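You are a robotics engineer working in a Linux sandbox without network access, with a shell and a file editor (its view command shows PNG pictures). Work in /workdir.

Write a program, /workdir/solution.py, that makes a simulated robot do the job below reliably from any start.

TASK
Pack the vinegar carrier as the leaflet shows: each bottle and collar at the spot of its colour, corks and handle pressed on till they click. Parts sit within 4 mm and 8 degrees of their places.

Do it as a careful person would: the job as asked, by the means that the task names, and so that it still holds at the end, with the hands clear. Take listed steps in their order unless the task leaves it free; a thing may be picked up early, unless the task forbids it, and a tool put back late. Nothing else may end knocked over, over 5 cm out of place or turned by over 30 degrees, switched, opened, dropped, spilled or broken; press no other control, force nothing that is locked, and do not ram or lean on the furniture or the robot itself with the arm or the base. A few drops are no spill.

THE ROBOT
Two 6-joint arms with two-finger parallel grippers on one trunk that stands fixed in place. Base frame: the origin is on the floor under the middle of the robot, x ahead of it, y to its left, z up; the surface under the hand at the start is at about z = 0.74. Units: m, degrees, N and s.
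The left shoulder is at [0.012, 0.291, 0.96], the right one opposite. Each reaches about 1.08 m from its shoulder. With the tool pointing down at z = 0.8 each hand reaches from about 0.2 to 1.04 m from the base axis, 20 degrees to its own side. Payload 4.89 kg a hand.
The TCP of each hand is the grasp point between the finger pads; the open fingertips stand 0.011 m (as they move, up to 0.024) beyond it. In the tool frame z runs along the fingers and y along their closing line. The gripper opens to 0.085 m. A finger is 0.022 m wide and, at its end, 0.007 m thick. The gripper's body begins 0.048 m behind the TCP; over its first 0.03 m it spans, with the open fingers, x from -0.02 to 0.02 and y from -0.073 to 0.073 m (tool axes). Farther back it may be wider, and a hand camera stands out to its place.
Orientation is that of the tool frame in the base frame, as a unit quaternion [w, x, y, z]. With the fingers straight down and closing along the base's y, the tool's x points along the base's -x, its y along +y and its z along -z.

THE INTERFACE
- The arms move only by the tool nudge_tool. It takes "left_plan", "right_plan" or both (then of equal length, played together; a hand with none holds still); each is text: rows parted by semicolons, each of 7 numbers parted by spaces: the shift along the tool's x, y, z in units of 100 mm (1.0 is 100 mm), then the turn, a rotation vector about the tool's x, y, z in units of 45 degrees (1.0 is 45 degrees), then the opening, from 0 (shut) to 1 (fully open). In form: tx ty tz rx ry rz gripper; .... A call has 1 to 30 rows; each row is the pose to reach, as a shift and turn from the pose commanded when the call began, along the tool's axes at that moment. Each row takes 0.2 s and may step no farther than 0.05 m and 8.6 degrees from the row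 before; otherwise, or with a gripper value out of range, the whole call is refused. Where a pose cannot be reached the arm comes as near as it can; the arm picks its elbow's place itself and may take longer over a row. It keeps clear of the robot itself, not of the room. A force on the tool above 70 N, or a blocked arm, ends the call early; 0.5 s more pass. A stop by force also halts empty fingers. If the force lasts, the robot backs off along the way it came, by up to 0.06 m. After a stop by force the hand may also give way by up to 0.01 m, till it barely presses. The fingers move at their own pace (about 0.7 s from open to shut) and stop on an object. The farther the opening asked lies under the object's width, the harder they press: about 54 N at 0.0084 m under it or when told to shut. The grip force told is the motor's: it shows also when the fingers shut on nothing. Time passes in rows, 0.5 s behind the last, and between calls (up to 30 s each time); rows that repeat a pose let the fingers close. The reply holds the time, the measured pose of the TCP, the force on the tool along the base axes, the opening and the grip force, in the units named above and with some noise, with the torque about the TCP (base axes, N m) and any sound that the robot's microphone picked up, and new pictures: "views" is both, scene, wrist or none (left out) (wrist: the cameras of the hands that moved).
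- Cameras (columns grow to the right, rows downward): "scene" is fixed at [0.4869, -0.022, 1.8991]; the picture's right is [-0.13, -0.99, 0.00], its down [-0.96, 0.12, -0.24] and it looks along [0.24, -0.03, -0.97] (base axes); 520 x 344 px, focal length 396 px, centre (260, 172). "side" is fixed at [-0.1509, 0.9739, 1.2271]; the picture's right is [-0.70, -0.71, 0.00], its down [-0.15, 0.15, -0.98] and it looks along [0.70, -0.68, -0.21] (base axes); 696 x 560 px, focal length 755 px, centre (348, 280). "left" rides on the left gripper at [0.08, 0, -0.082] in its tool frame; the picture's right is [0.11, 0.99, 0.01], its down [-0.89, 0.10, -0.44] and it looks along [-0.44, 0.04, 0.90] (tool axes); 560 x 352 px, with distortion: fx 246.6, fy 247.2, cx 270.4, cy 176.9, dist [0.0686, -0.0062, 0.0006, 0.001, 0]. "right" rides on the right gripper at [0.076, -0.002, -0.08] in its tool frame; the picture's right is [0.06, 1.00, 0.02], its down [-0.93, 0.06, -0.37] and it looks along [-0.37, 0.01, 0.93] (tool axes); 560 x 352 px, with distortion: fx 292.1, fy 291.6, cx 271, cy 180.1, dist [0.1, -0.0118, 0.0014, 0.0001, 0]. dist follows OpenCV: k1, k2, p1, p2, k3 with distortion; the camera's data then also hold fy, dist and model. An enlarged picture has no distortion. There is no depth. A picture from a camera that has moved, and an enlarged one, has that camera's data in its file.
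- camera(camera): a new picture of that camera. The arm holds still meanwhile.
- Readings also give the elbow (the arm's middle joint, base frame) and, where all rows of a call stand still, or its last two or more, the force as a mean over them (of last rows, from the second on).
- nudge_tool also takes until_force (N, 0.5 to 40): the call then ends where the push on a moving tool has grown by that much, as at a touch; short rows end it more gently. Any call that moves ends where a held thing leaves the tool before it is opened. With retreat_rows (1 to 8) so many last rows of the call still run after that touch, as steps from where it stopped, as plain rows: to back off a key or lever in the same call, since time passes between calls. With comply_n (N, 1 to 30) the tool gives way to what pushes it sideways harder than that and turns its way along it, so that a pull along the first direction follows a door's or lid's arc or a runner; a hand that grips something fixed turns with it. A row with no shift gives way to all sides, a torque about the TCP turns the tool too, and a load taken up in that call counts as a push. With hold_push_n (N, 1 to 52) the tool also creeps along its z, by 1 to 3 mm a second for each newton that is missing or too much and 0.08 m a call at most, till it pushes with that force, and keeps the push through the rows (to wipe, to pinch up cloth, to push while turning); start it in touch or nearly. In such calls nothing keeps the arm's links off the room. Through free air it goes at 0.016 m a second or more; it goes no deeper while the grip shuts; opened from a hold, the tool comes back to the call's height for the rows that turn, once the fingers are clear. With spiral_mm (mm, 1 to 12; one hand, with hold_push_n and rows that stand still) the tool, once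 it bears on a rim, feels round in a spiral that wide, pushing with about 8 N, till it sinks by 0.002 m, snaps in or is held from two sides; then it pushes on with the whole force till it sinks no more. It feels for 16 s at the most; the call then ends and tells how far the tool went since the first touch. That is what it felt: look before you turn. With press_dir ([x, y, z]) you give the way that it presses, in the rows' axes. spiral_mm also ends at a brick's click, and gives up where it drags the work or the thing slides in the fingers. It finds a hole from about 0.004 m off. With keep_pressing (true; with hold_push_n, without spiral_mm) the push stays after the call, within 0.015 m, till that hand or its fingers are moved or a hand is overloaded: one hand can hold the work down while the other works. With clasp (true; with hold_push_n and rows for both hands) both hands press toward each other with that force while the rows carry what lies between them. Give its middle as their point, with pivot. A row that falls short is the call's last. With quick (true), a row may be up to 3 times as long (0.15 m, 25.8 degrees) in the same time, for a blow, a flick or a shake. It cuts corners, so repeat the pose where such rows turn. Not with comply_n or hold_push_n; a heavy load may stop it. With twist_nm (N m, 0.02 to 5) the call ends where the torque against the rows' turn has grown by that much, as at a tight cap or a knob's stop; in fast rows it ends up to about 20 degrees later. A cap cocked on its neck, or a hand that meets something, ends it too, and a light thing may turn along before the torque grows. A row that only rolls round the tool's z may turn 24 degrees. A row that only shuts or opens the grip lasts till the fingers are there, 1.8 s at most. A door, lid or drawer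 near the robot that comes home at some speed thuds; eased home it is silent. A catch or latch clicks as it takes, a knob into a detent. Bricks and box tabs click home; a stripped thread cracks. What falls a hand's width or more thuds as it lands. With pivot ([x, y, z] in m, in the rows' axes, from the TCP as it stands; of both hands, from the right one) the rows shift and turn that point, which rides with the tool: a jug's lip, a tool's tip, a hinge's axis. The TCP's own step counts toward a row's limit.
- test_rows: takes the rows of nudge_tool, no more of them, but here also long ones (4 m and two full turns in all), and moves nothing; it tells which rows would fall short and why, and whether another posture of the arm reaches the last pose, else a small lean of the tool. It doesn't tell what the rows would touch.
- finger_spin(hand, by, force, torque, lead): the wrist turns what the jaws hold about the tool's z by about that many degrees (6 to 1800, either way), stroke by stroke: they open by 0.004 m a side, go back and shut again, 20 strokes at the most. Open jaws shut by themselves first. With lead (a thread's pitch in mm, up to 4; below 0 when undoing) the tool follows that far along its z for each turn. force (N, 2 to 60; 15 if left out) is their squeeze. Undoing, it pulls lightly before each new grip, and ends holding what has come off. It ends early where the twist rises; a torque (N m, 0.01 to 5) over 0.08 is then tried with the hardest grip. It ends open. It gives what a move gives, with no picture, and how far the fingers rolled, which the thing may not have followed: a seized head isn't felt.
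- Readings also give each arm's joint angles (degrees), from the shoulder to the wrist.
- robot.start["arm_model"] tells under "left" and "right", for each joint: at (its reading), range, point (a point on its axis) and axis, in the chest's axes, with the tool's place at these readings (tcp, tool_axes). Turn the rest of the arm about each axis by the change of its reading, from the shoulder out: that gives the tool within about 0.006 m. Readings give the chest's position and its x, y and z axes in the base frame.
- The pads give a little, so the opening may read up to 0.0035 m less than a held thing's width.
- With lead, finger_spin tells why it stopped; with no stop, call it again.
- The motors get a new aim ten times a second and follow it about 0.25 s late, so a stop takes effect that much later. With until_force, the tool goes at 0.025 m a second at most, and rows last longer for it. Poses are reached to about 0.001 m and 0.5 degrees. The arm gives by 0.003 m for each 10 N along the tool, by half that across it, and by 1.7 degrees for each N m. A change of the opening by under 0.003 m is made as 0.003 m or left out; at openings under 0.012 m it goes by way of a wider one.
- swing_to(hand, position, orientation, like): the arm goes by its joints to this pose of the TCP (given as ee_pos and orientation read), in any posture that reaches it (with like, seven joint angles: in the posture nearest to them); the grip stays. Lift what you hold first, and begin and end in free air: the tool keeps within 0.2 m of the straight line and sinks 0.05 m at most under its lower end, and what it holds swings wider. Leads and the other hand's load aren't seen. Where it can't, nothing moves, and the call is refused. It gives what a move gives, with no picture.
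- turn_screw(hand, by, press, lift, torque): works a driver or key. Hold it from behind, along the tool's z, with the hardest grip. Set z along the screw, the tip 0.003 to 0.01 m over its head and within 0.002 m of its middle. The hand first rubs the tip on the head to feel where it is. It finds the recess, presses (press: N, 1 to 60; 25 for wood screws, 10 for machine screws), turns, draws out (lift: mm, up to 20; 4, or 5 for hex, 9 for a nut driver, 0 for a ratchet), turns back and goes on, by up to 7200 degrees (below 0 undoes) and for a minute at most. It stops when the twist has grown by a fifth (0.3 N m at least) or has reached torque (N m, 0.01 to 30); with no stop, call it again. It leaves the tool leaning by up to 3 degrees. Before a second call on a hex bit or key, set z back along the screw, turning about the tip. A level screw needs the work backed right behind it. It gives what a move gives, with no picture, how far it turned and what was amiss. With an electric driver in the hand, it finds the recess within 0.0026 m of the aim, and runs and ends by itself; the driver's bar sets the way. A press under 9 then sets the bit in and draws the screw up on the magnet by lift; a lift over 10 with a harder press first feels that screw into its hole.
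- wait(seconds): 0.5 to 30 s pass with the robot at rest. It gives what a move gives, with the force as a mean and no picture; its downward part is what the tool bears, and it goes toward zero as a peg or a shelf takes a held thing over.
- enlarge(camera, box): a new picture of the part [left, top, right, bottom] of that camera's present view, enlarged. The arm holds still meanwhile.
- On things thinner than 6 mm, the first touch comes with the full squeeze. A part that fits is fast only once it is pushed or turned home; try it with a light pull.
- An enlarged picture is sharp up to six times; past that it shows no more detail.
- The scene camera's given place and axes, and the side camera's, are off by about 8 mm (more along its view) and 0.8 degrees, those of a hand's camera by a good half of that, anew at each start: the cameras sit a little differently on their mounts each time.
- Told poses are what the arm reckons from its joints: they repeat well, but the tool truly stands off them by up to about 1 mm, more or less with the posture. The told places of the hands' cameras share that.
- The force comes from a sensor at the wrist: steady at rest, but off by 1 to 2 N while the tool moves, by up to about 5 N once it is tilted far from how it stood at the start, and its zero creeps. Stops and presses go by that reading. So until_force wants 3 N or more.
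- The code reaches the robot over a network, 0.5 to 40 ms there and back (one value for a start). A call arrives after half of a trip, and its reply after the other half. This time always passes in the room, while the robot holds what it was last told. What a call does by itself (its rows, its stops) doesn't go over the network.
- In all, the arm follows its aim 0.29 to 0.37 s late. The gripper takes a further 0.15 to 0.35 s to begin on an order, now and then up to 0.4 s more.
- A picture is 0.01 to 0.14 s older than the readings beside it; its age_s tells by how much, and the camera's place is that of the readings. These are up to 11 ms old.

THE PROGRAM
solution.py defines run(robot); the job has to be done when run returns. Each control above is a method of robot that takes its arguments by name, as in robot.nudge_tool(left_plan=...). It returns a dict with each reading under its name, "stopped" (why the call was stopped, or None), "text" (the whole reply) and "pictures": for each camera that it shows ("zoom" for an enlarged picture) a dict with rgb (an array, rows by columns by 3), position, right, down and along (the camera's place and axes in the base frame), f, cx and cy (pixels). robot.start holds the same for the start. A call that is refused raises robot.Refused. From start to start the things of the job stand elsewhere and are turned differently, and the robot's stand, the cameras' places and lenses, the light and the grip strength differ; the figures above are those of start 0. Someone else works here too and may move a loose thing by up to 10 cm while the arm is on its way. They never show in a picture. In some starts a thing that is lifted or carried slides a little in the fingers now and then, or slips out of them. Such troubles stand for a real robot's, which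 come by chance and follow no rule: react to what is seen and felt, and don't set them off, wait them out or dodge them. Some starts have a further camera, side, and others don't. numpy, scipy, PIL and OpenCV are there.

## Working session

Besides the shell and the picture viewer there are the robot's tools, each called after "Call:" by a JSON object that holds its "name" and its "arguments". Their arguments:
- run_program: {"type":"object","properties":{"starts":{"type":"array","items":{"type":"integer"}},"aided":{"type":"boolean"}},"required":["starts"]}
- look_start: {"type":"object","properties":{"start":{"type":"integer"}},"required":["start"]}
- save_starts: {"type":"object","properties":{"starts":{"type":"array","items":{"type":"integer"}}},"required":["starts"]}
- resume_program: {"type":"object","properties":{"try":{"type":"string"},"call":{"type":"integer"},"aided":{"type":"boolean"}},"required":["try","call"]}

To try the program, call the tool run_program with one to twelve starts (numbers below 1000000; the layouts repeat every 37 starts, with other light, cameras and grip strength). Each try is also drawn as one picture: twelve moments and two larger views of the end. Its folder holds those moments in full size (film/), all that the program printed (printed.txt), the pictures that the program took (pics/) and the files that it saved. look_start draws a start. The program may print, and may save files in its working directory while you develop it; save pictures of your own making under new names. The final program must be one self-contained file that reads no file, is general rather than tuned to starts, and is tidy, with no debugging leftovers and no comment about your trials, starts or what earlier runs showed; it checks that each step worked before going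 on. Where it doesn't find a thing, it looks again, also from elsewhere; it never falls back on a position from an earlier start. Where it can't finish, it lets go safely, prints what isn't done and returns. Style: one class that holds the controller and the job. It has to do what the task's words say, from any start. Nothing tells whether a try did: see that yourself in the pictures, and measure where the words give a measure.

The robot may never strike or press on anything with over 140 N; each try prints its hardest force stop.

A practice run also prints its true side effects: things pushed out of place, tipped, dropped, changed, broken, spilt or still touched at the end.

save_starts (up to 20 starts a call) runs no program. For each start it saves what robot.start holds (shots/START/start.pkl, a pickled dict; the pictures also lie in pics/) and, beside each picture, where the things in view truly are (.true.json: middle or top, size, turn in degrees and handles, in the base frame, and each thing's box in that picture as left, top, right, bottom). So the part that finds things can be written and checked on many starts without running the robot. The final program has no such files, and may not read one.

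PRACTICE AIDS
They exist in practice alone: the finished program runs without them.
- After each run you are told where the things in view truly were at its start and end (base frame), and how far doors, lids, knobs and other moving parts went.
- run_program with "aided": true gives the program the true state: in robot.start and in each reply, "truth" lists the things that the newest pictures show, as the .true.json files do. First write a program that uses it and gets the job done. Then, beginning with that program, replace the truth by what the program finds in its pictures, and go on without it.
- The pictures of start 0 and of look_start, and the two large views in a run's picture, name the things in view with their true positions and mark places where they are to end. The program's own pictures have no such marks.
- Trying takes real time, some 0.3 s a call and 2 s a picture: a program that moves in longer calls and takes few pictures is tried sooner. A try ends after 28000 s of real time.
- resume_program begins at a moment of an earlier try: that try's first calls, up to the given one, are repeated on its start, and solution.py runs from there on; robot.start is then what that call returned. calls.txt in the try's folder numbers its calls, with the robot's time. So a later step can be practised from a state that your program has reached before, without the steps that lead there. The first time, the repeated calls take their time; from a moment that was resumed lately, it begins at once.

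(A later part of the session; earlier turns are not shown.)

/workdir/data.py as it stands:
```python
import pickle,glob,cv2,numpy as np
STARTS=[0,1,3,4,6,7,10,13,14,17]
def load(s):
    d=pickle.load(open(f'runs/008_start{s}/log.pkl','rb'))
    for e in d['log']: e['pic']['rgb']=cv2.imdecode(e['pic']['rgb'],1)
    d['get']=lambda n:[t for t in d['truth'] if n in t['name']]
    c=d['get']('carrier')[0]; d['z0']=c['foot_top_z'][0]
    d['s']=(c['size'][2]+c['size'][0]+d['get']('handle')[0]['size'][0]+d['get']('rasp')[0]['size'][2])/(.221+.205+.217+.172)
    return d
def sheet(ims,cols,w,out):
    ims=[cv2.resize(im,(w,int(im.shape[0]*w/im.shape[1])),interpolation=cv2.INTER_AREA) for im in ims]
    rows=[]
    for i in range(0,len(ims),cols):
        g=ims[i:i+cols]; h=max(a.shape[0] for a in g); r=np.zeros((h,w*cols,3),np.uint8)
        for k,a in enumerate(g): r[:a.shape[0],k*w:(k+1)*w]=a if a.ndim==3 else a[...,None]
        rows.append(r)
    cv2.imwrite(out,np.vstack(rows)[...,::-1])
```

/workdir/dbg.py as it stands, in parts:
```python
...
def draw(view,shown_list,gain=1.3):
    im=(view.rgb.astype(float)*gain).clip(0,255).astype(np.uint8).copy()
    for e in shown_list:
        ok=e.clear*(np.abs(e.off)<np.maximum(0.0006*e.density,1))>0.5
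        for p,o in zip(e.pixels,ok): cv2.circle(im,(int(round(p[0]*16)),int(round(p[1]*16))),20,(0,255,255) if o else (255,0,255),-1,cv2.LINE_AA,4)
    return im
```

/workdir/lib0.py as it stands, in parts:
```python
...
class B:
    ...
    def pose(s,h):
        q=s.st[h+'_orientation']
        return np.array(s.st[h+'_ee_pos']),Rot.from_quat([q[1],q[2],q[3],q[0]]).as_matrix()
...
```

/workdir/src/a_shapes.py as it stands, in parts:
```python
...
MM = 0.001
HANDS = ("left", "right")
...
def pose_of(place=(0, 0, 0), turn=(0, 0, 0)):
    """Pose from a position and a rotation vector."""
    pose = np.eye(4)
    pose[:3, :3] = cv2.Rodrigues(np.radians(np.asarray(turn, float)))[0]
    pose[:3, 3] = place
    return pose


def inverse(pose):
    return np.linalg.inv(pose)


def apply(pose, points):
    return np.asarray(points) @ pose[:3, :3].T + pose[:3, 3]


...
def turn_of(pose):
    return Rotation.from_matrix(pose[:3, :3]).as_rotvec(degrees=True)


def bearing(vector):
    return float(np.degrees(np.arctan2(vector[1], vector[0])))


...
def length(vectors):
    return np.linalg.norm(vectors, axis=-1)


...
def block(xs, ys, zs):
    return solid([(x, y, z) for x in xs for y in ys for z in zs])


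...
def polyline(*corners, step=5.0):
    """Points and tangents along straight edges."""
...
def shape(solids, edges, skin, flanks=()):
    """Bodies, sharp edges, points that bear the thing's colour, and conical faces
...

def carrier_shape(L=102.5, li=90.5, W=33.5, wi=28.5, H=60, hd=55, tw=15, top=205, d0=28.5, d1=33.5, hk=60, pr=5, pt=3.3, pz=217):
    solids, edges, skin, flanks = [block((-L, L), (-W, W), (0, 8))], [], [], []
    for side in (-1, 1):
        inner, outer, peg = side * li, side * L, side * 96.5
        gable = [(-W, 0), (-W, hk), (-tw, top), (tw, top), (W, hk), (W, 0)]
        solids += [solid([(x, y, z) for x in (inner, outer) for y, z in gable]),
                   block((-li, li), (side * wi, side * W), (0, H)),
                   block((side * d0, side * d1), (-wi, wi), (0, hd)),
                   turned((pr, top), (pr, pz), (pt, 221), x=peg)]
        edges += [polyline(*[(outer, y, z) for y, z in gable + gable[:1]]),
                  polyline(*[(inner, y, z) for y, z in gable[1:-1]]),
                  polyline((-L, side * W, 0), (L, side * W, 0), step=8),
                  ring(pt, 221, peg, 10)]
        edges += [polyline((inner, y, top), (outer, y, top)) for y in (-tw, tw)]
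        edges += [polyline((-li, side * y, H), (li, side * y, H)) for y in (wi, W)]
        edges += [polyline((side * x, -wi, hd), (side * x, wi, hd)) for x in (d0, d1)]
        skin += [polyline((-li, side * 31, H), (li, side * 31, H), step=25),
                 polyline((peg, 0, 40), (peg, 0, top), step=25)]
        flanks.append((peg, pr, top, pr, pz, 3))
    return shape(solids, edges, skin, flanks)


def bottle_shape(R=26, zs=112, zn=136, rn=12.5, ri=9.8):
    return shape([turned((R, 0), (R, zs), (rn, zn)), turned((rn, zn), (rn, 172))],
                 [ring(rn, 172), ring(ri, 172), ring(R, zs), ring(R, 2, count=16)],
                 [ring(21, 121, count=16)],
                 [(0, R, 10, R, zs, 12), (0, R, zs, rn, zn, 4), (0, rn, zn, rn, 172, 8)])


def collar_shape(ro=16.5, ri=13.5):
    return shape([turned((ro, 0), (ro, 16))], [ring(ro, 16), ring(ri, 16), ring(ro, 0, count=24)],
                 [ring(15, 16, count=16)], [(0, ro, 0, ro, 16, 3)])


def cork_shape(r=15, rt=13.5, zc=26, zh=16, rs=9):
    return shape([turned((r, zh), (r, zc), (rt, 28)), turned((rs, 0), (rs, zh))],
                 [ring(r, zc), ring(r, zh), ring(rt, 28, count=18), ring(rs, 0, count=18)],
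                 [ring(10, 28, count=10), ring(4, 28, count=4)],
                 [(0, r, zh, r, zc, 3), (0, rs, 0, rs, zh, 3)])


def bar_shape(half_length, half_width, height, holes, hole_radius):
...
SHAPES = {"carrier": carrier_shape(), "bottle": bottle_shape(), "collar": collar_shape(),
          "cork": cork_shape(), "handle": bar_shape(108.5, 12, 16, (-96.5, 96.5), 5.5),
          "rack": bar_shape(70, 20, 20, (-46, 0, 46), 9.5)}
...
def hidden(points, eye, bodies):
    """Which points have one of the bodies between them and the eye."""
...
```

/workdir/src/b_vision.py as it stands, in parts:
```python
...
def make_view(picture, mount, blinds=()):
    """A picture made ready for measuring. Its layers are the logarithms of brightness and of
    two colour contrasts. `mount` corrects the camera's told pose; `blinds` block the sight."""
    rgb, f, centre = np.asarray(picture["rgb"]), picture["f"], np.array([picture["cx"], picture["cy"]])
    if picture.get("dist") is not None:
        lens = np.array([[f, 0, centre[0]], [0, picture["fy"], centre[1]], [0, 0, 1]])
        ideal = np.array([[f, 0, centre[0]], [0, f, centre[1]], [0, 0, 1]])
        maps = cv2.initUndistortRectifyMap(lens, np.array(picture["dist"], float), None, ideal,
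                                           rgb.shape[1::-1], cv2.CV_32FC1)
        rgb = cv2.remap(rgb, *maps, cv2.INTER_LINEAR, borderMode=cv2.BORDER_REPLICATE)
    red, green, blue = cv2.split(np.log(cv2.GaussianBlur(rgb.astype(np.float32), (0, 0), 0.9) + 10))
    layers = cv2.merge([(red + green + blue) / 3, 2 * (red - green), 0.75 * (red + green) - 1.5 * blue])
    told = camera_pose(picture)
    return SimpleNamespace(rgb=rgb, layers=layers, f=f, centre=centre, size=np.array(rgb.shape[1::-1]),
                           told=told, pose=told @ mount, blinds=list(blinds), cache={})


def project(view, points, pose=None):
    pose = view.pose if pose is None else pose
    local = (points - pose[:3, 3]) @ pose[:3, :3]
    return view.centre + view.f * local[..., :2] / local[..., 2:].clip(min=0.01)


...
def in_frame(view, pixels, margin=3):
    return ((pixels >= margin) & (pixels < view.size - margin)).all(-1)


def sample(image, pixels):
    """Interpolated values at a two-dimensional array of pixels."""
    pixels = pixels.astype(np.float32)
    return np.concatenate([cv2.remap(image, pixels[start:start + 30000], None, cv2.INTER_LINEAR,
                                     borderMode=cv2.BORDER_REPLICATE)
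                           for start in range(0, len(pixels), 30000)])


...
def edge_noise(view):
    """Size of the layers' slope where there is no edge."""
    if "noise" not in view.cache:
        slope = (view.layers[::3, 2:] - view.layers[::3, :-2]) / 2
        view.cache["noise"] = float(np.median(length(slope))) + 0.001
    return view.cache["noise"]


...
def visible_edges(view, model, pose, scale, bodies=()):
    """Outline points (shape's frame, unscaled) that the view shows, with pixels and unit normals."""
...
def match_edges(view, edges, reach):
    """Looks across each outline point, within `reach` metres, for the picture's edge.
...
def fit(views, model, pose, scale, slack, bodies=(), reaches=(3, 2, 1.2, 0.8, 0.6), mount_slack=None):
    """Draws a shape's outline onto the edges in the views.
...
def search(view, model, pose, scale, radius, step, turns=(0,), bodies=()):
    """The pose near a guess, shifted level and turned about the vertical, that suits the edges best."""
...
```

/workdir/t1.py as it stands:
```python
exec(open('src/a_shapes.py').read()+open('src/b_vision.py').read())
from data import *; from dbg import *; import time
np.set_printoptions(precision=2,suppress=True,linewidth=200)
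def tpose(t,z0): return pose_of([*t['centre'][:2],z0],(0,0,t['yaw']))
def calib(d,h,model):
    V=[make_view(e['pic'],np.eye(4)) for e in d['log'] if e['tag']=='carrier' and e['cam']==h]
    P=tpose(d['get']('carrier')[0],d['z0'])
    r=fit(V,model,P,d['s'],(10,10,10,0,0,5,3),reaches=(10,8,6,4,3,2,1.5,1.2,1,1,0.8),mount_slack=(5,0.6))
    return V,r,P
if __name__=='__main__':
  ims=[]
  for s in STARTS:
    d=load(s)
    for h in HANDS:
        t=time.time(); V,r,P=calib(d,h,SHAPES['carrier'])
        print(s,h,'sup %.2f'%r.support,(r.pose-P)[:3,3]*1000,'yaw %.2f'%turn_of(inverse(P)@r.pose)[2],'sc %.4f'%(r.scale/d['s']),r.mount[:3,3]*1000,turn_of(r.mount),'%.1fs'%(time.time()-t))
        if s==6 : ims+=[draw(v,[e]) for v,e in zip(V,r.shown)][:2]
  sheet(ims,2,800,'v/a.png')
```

View /workdir/v/a.png

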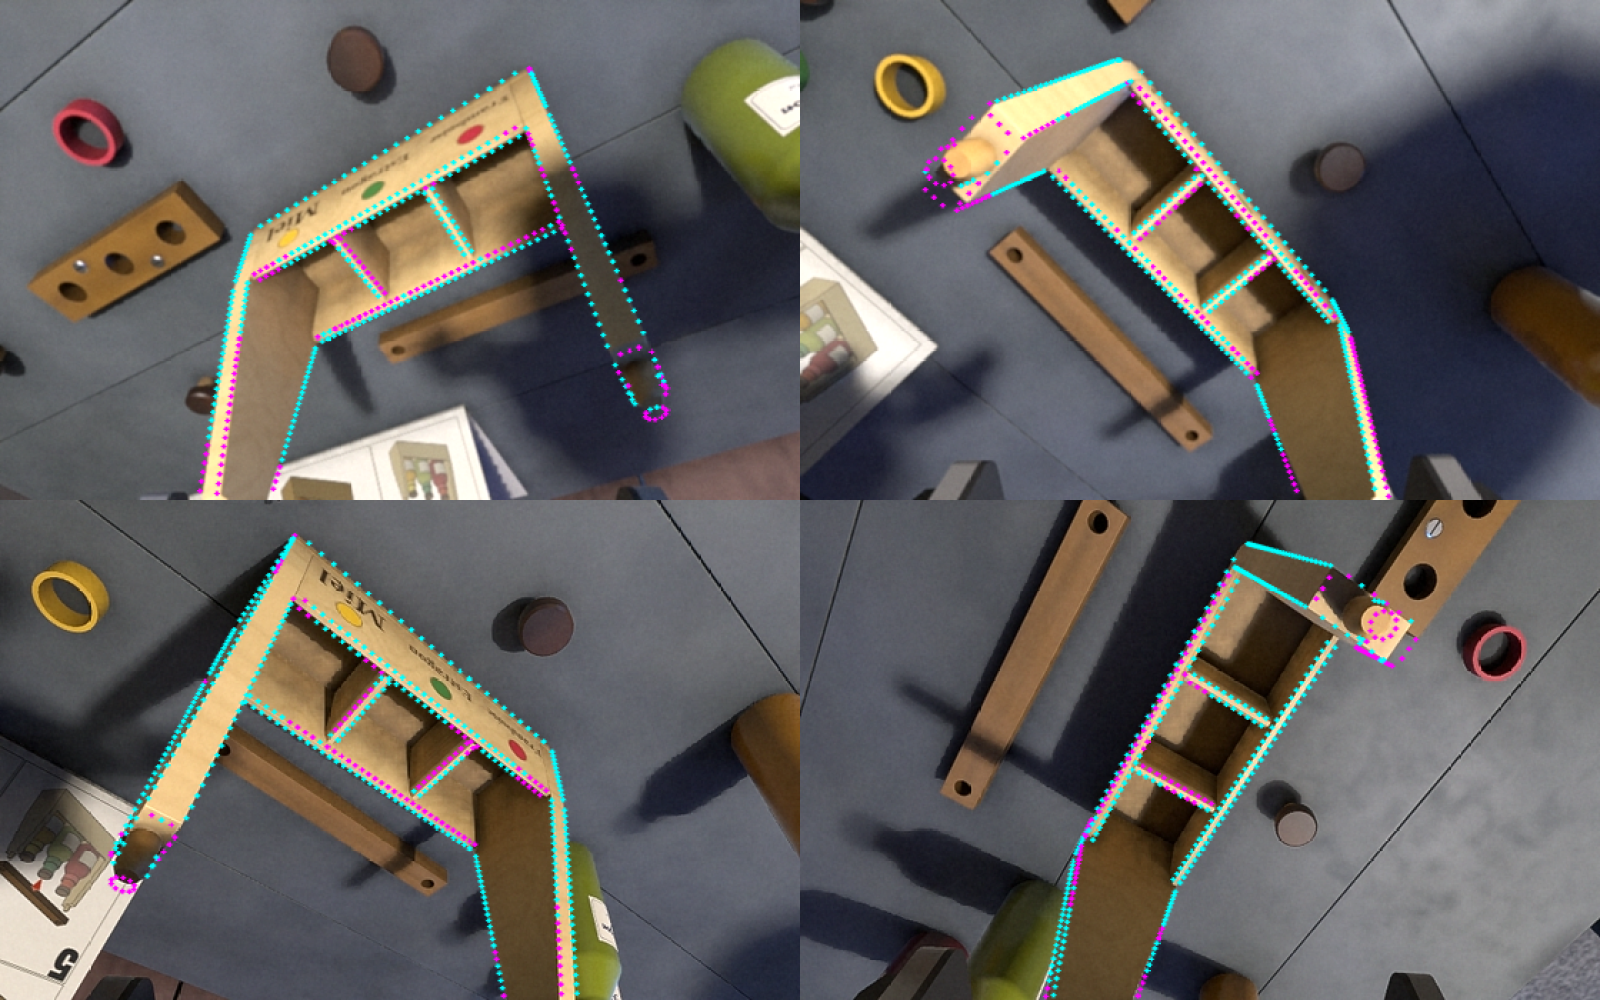

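```bash
cd /workdir; sed -i 's/pt=3.3, pz=217):/pt=3.3, pz=217, ptop=221, px=96.5):/; s/side \* L, side \* 96.5/side * L, side * px/; s/(pt, 221), x=peg/(pt, ptop), x=peg/; s/ring(pt, 221, peg, 10)/ring(pt, ptop, peg, 10)/' src/a_shapes.py
cat > t2.py <<'E'
exec(open('t1.py').read().split("if __name__")[0])
import inspect
def shapefit(fn,par,items,slack,rounds):
    names=list(par)
    for reach in rounds:
        model=fn(**par); pert=[fn(**{**par,n:par[n]+0.002}) for n in names]
        H=np.eye(len(names))*0.3; g=np.zeros(len(names)); sup=[]
        for it in items:
            v=it['v']; r=fit([v],model,it['P'],it['s'],slack,reaches=(reach,reach)); it['P']=r.pose; it['r']=r; sup.append(r.support)
            e=visible_edges(v,model,r.pose,it['s'])
            if len(e.points)<20: continue
            e=match_edges(v,e,reach*MM); J=[]
            for m in pert:
                e2=visible_edges(v,m,r.pose,it['s'])
                if len(e2.points)!=len(e.points): break
                J.append(((e2.pixels-e.pixels)*e.normals).sum(1)/0.002)
            if len(J)<len(names) or np.abs(J).max()>100: continue
            for k in np.flatnonzero(slack):
                x=np.eye(6)[k]*0.01; Q=r.pose@pose_of(x[:3]*MM,x[3:])
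                J.append(((project(v,apply(Q,e.points*it['s']))-e.pixels)*e.normals).sum(1)/0.01)
            J=np.array(J).T; tol=np.maximum(0.3*reach*MM*e.density,0.5); w=e.clear/(1+(e.off/tol)**2)/tol**2
            A=J.T*w@J+np.eye(J.shape[1])*1e-3; b=J.T*w@e.off; n=len(names)
            K=A[:n,n:]@np.linalg.inv(A[n:,n:]); H+=A[:n,:n]-K@A[n:,:n]; g+=b[:n]-K@b[n:]
        st=np.linalg.solve(H,g)
        for n,x in zip(names,st): par[n]+=1.5*x
    print('sup %.3f'%np.mean(sup),'min %.2f'%min(sup),{n:round(float(x),2) for n,x in par.items()})
if __name__=='__main__':
    items=[]
    par=dict(li=90.51,W=33.51,wi=29.51,H=62.01,hd=56.01,tw=15.01,top=205.01,d0=29.01,d1=33.01,hk=62.01,pr=5,pt=3.3,ptop=221,px=96.5)
    for s in STARTS:
        d=load(s)
        for h in HANDS:
            V,r,P=calib(d,h,carrier_shape(**par))
            for v in V: v.rgb=None; items.append(dict(v=v,P=r.pose,s=r.scale))
    shapefit(carrier_shape,par,items,(10,10,10,3,3,3,0),(4,4,3,3,3,2,2,2))
    shapefit(carrier_shape,par,items,(10,10,10,3,3,3,0),(3,2,2,2,1.5,1.5,1.5,1,1,1))
    shapefit(carrier_shape,par,items,(10,10,10,3,3,3,0),(1.5,1.5,1.5,1,1,1))
E
python3 t2.py
```

```text
sup 0.827 min 0.67 {'li': 90.22, 'W': 33.92, 'wi': 29.15, 'H': 59.95, 'hd': 57.75, 'tw': 13.84, 'top': 202.26, 'd0': 29.19, 'd1': 33.58, 'hk': 64.25, 'pr': 4.9, 'pt': 3.8, 'ptop': 218.51, 'px': 96.36}
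sup 0.822 min 0.66 {'li': 90.2, 'W': 33.91, 'wi': 29.21, 'H': 60.02, 'hd': 57.79, 'tw': 13.82, 'top': 202.32, 'd0': 29.26, 'd1': 33.53, 'hk': 64.49, 'pr': 4.91, 'pt': 3.73, 'ptop': 218.68, 'px': 96.31}
sup 0.823 min 0.66 {'li': 90.2, 'W': 33.91, 'wi': 29.2, 'H': 60.02, 'hd': 57.79, 'tw': 13.81, 'top': 202.32, 'd0': 29.27, 'd1': 33.52, 'hk': 64.54, 'pr': 4.92, 'pt': 3.73, 'ptop': 218.68, 'px': 96.32}
```

```bash
cd /workdir; python3 - <<'E'
s=open('src/a_shapes.py').read()
s=s.replace("L=102.5, li=90.5, W=33.5, wi=28.5, H=60, hd=55, tw=15, top=205, d0=28.5, d1=33.5, hk=60, pr=5, pt=3.3, pz=217, ptop=221, px=96.5","L=102.5, li=90.3, W=33.8, wi=29.3, H=62.2, hd=60, tw=13.8, top=204.6, d0=29.3, d1=33.5, hk=66.5, pr=4.9, pt=3.6, pz=218, ptop=221, px=96.4, W0=33.3")
s=s.replace("gable = [(-W, 0), (-W, hk), (-tw, top), (tw, top), (W, hk), (W, 0)]","gable = [(-W0, 0), (-W, hk), (-tw, top), (tw, top), (W, hk), (W0, 0)]").replace("polyline((-L, side * W, 0), (L, side * W, 0), step=8)","polyline((-L, side * W0, 0), (L, side * W0, 0), step=8)").replace("[block((-L, L), (-W, W), (0, 8))]","[block((-L, L), (-W0, W0), (0, 8))]").replace("(side * wi, side * W), (0, H))","(side * wi, side * W), (8, H))")
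a=s.index("def bottle_shape"); b=s.index("def collar_shape")
s=s[:a]+s[a:b].replace("172","ht").replace("ri=9.8","ri=9.8, ht=172")+s[b:]
open('src/a_shapes.py','w').write(s)
E
cat > t3.py <<'E'
exec(open('t2.py').read().split("\nif __name__")[0])
I={k:[] for k in('carrier','bottle','collar','cork','handle')}
for s in STARTS:
    d=load(s)
    for h in HANDS:
        V=[make_view(e['pic'],np.eye(4)) for e in d['log'] if e['tag']=='carrier' and e['cam']==h]
        r=fit(V,SHAPES['carrier'],tpose(d['get']('carrier')[0],d['z0']),d['s'],(10,10,0,0,0,0,0),reaches=(10,8,6,4,3,2,1.5,1.2,1,1,0.8),mount_slack=(5,0.6))
        print(s,h,'%.2f'%r.support,r.mount[:3,3]*1000,turn_of(r.mount))
        for v in V: I['carrier'].append(dict(v=v,P=r.pose,s=r.scale))
        cork=0
        for e in d['log']:
            if e['cam']!=h or e['tag'] in('carrier','wide'): continue
            k=[n for n in ('collar','cork','handle') if n in e['tag']]; k=k[0] if k else 'bottle'
            t=d['get'](e['tag'])[cork if k=='cork' else 0]; cork+=k=='cork'
            v=make_view(e['pic'],r.mount)
            P=search(v,SHAPES[k],tpose(t,d['z0']),d['s'],0.006,0.001); v.cache={}
            I[k].append(dict(v=v,P=P,s=d['s']))
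shapefit(carrier_shape,dict(li=90.3,W=33.8,wi=29.3,H=62.2,hd=60.01,tw=13.8,top=204.6,d0=29.3,d1=33.5,hk=66.5,pr=4.9,pt=3.6,px=96.4,W0=33.3),I['carrier'],(10,10,10,3,3,3,0),(2,2,2,1.5,1.5,1,1,1))
sl=(10,10,10,0,0,0,0)
shapefit(bottle_shape,dict(R=26,zs=112,zn=136,rn=12.5,ri=9.8),I['bottle'],sl,(2,2,2,1.5,1.5,1.5,1,1,1,1))
shapefit(collar_shape,dict(ri=13.5),I['collar'],sl,(1.5,1.5,1,1,1))
shapefit(cork_shape,dict(rt=13.5,zc=26,zh=16),I['cork'],sl,(1.5,1,1,1,.8,.8))
shapefit(lambda w,r,x:bar_shape(108.5,w,16,(-x,x),r),dict(w=12.01,r=5.5,x=96.5),I['handle'],(10,10,10,0,0,3,0),(1.5,1.5,1,1,1))
sheet([draw(it['v'],it['r'].shown)[:,120:440] for it in I['bottle'][0:60:12]+I['collar'][:2]+I['cork'][3:30:9]],5,380,'v/a.png')
E
python3 t3.py
```

```text
0 left 0.83 [0.96 0.4  1.92] [-0.2  -0.26  0.23]
0 right 0.72 [ 2.83 -0.66  1.89] [ 0.12 -0.05 -0.11]
1 left 0.84 [-3.79  2.89 -5.9 ] [0.12 0.05 0.26]
1 right 0.91 [-0.1  -0.02  1.92] [-0.22  0.26 -0.11]
3 left 0.70 [-1.84 -3.51 -2.07] [-0.37 -0.02 -0.12]
3 right 0.86 [ 3.29 -2.87  1.25] [0.15 0.06 0.45]
4 left 0.75 [4.01 3.09 0.68] [-0.54  0.01 -0.28]
4 right 0.73 [ 1.94  1.51 12.39] [0.21 0.09 0.24]
6 left 0.78 [-0.08 -0.86  1.97] [-0.4  -0.17 -0.59]
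6 right 0.87 [-4.84  2.26  4.65] [0.21 0.58 0.15]
7 left 0.74 [ 2.78  0.14 -7.8 ] [0.01 0.57 0.05]
7 right 0.71 [ 0.41  4.36 -0.24] [-0.03 -0.35  0.78]
10 left 0.80 [ 0.43  2.84 -5.28] [ 0.1  -0.39  0.37]
10 right 0.76 [-0.56  0.26 -6.64] [-0.57  0.03  0.51]
13 left 0.76 [ 1.69  4.84 -7.12] [-0.08  0.43 -0.6 ]
13 right 0.83 [-1.24  3.64  2.42] [ 0.22  0.39 -0.01]
14 left 0.79 [ 2.93 -0.62 -2.8 ] [-0.05  0.48 -0.22]
14 right 0.82 [-1.57 -2.37 -1.56] [0.14 0.24 0.54]
17 left 0.87 [ 2.82  3.56 -6.89] [0.13 0.32 0.25]
17 right 0.81 [ -1.1    2.98 -11.54] [ 0.16  0.17 -0.26]
sup 0.820 min 0.66 {'li': 90.2, 'W': 33.96, 'wi': 29.25, 'H': 61.8, 'hd': 59.67, 'tw': 13.8, 'top': 204.45, 'd0': 29.29, 'd1': 33.55, 'hk': 66.31, 'pr': 4.93, 'pt': 3.69, 'px': 96.26, 'W0': 33.65}
sup 0.872 min 0.60 {'R': 26.05, 'zs': 110.47, 'zn': 136.65, 'rn': 12.41, 'ri': 10.34}
sup 0.958 min 0.76 {'ri': 13.11}
sup 0.915 min 0.81 {'rt': 13.55, 'zc': 25.91, 'zh': 17.47}
sup 0.930 min 0.75 {'w': 12.26, 'r': 5.07, 'x': 96.44}
```

View /workdir/v/a.png

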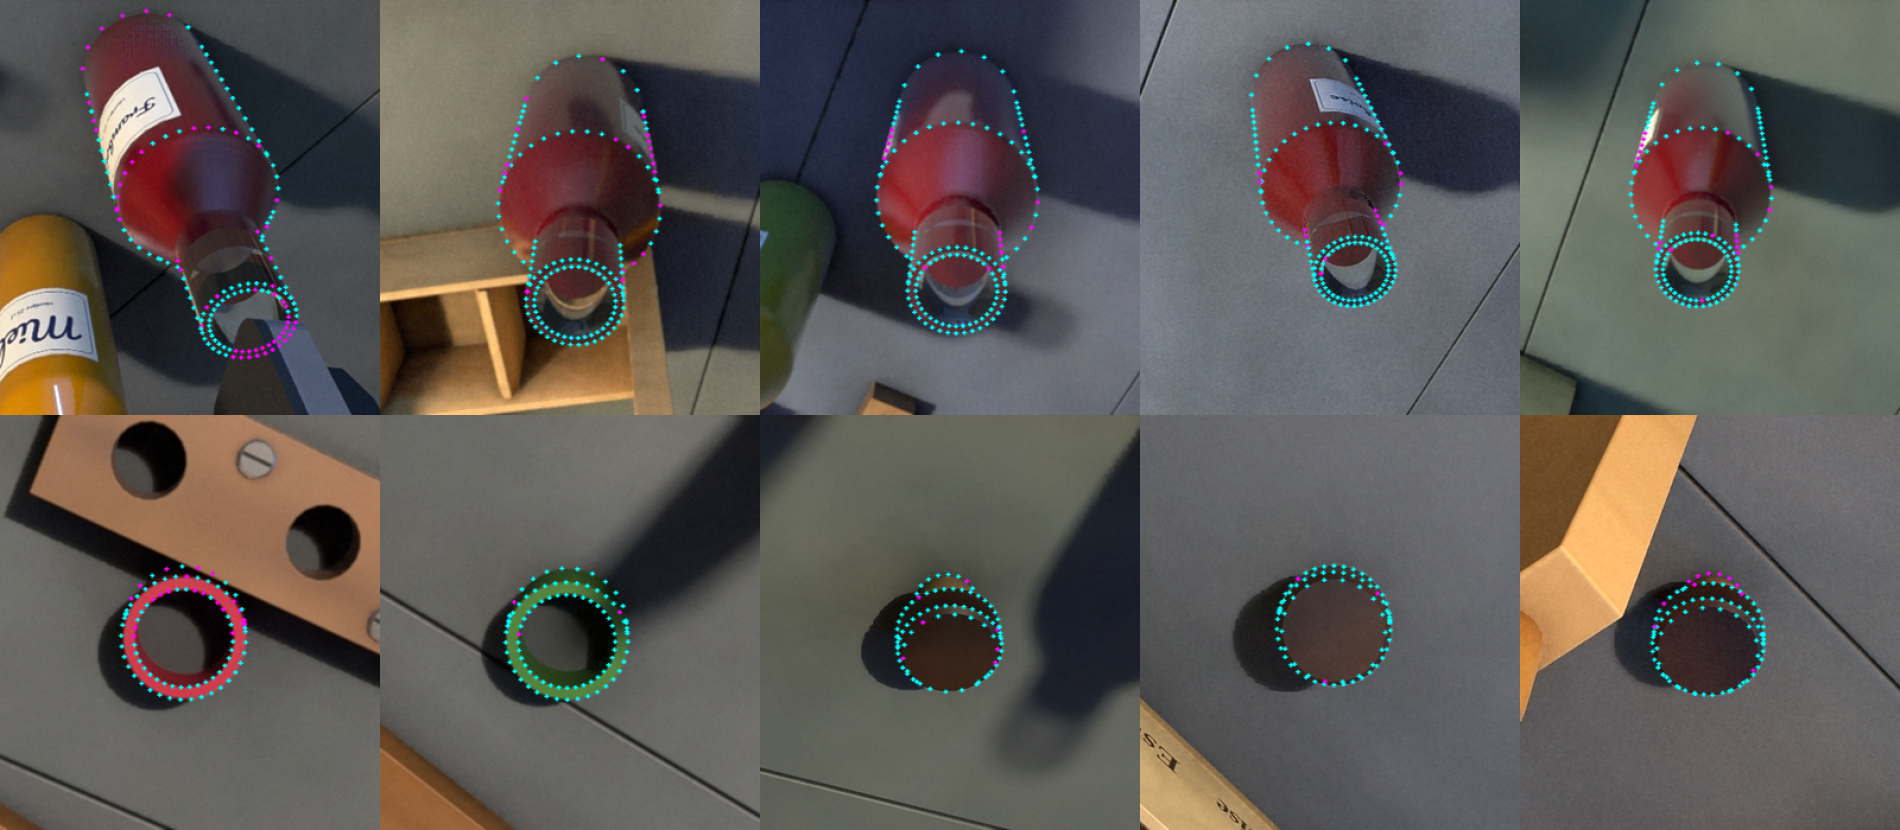

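```bash
cd /workdir; python3 - <<'E'
s=open('src/b_vision.py').read()
s=s.replace('''Its layers are the logarithms of brightness and of
    two colour contrasts. `mount`''','''Its layers are brightness and two colour contrasts.
    `mount`''')
s=s.replace('''    red, green, blue = cv2.split(np.log(cv2.GaussianBlur(rgb.astype(np.float32), (0, 0), 0.9) + 10))
''','''    red, green, blue = cv2.split(cv2.GaussianBlur(rgb.astype(np.float32), (0, 0), 0.9))
''').replace("f=f, centre=centre, size","f=f, centre=centre - 0.5, size").replace("length(slope))) + 0.001","length(slope))) + 0.1")
open('src/b_vision.py','w').write(s)
s=open('src/a_shapes.py').read()
s=s.replace("R=26, zs=112, zn=136, rn=12.5, ri=9.8","R=26, zs=110.3, zn=136.5, rn=12.4, ri=10.4").replace("rt=13.5, zc=26, zh=16","rt=13.5, zc=26, zh=17").replace("(-96.5, 96.5), 5.5)","(-96.5, 96.5), 5.3)")
open('src/a_shapes.py','w').write(s)
E
python3 t3.py | tail -5
cat > t4.py <<'E'
exec(open('t1.py').read().split("\nif __name__")[0])
S={}; ims=[]
for s in STARTS:
    d=load(s)
    V=[make_view(e['pic'],np.eye(4)) for e in d['log'] if e['tag']=='tile']
    Wd=[make_view(e['pic'],np.eye(4)) for e in d['log'] if e['tag']=='wide']
    for t in d['truth']:
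        k=[n for n in ('collar','cork','handle','carrier','bottle') if n in t['name']]
        if not k: continue
        k=k[0]; P=tpose(t,d['z0']); v0=min(V,key=lambda v:np.abs((project(v,np.array(t['centre']))-v.size/2)/v.size).max())
        for v in [v0]+Wd:
            if not in_frame(v,project(v,np.array(t['centre'])),15): continue
            Q=search(v,SHAPES[k],P,d['s'],0.03 if v is v0 else 0.012,0.002); r=fit([v],SHAPES[k],Q,d['s'],(5,5,0,0,0,3*(k in('handle','carrier')),2))
            if v is not v0 and r.support<0.65: continue
            lg=np.log(cv2.GaussianBlur(v.rgb.astype(np.float32),(0,0),0.9)+6); ch=np.dstack([lg[...,0]-lg[...,1],(lg[...,0]+lg[...,1])/2-lg[...,2]])
            ch-=np.median(ch.reshape(-1,2),0)
            sk=SHAPES[k].skin; sk=sk[~hidden(sk,apply(inverse(r.pose),v.pose[:3,3])/r.scale,SHAPES[k].solids)] if k=='bottle' else sk
            c=np.median(sample(ch,project(v,apply(r.pose,sk*r.scale))[None])[0],0)
            S.setdefault(t['name'],[]).append((s,v is v0,r.support,bearing(c),length(c),*(r.pose-P)[:2,3]*1000,r.scale/d['s']))
for n,a in S.items():
    a=np.array(a); sc=a[a[:,1]==1]
    print(n[:16].ljust(16),len(a),'hue',np.percentile(a[:,3],[0,10,50,90,100]).round(),'sat',np.percentile(a[:,4],[0,10,50,90,100]),'sup',sc[:,2])
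print(np.array(S['bottle carrier'])[np.array(S['bottle carrier'])[:,1]==1][:,5:].T)
E
python3 t4.py
```

```text
sup 0.856 min 0.72 {'li': 90.54, 'W': 33.76, 'wi': 29.62, 'H': 61.04, 'hd': 59.44, 'tw': 13.88, 'top': 204.52, 'd0': 29.53, 'd1': 33.43, 'hk': 67.33, 'pr': 4.95, 'pt': 3.54, 'px': 96.46, 'W0': 33.26}
sup 0.897 min 0.62 {'R': 25.91, 'zs': 110.56, 'zn': 136.05, 'rn': 12.45, 'ri': 10.54}
sup 0.976 min 0.92 {'ri': 13.37}
sup 0.885 min 0.76 {'rt': 13.51, 'zc': 26.05, 'zh': 17.21}
sup 0.936 min 0.76 {'w': 12.07, 'r': 5.39, 'x': 96.61}
bottle carrier   29 hue [60. 62. 67. 70. 71.] sat [0.41 0.43 0.47 0.52 0.57] sup [0.86 0.82 0.89 0.87 0.88 0.86 0.79 0.8  0.78 0.7 ]
raspberry vinega 19 hue [ 7. 16. 23. 32. 36.] sat [0.32 0.57 0.82 1.   1.16] sup [0.64 0.74 0.73 0.8  0.67 0.78 0.63 0.68 0.82 0.62]
red neck collar  11 hue [14. 15. 21. 27. 27.] sat [0.68 0.69 0.83 0.94 1.  ] sup [0.62 0.91 0.76 0.75 0.74 0.96 0.65 0.68 0.93 0.58]
tarragon vinegar 12 hue [79. 85. 88. 89. 91.] sat [0.65 0.69 0.8  0.96 1.02] sup [0.73 0.68 0.77 0.76 0.81 0.76 0.69 0.68 0.81 0.62]
green neck colla 22 hue [134. 137. 143. 152. 172.] sat [0.28 0.3  0.37 0.44 0.46] sup [0.92 1.   0.97 1.   0.97 0.99 0.91 0.9  0.97 0.88]
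honey vinegar bo 15 hue [63. 64. 68. 72. 74.] sat [0.88 0.98 1.15 1.48 1.51] sup [0.72 0.81 0.85 0.93 0.91 0.9  0.67 0.8  0.85 0.6 ]
yellow neck coll 12 hue [72. 73. 75. 76. 78.] sat [0.69 0.73 0.85 0.92 0.94] sup [0.78 0.96 0.82 0.84 0.95 0.97 0.79 0.71 0.97 0.63]
cork stopper     62 hue [-48.  26.  42.  50.  53.] sat [0.18 0.23 0.35 0.5  0.63] sup [0.76 0.82 0.81 0.8  0.72 0.73 0.81 0.85 0.77 0.77 0.74 0.69 0.65 0.82 0.8  0.78 0.84 0.64 0.76 0.8  0.78 0.46 0.84 0.84 0.72 0.85 0.86 0.85 0.82 0.74]
oak handle       25 hue [51. 53. 58. 63. 65.] sat [0.5  0.53 0.67 0.75 0.89] sup [1.   0.97 0.87 1.   0.96 1.   0.87 0.96 0.98 1.  ]
[[ -1.63   9.55  -2.5   -3.01   5.91   6.1  -22.82  12.37  -4.93  17.44]
 [ -8.92  12.94  -0.04   5.11   1.19  -3.83  -8.84  -5.84 -13.33  12.85]
 [  1.     1.01   0.99   0.99   0.99   0.99   0.99   1.     1.     0.99]]
```

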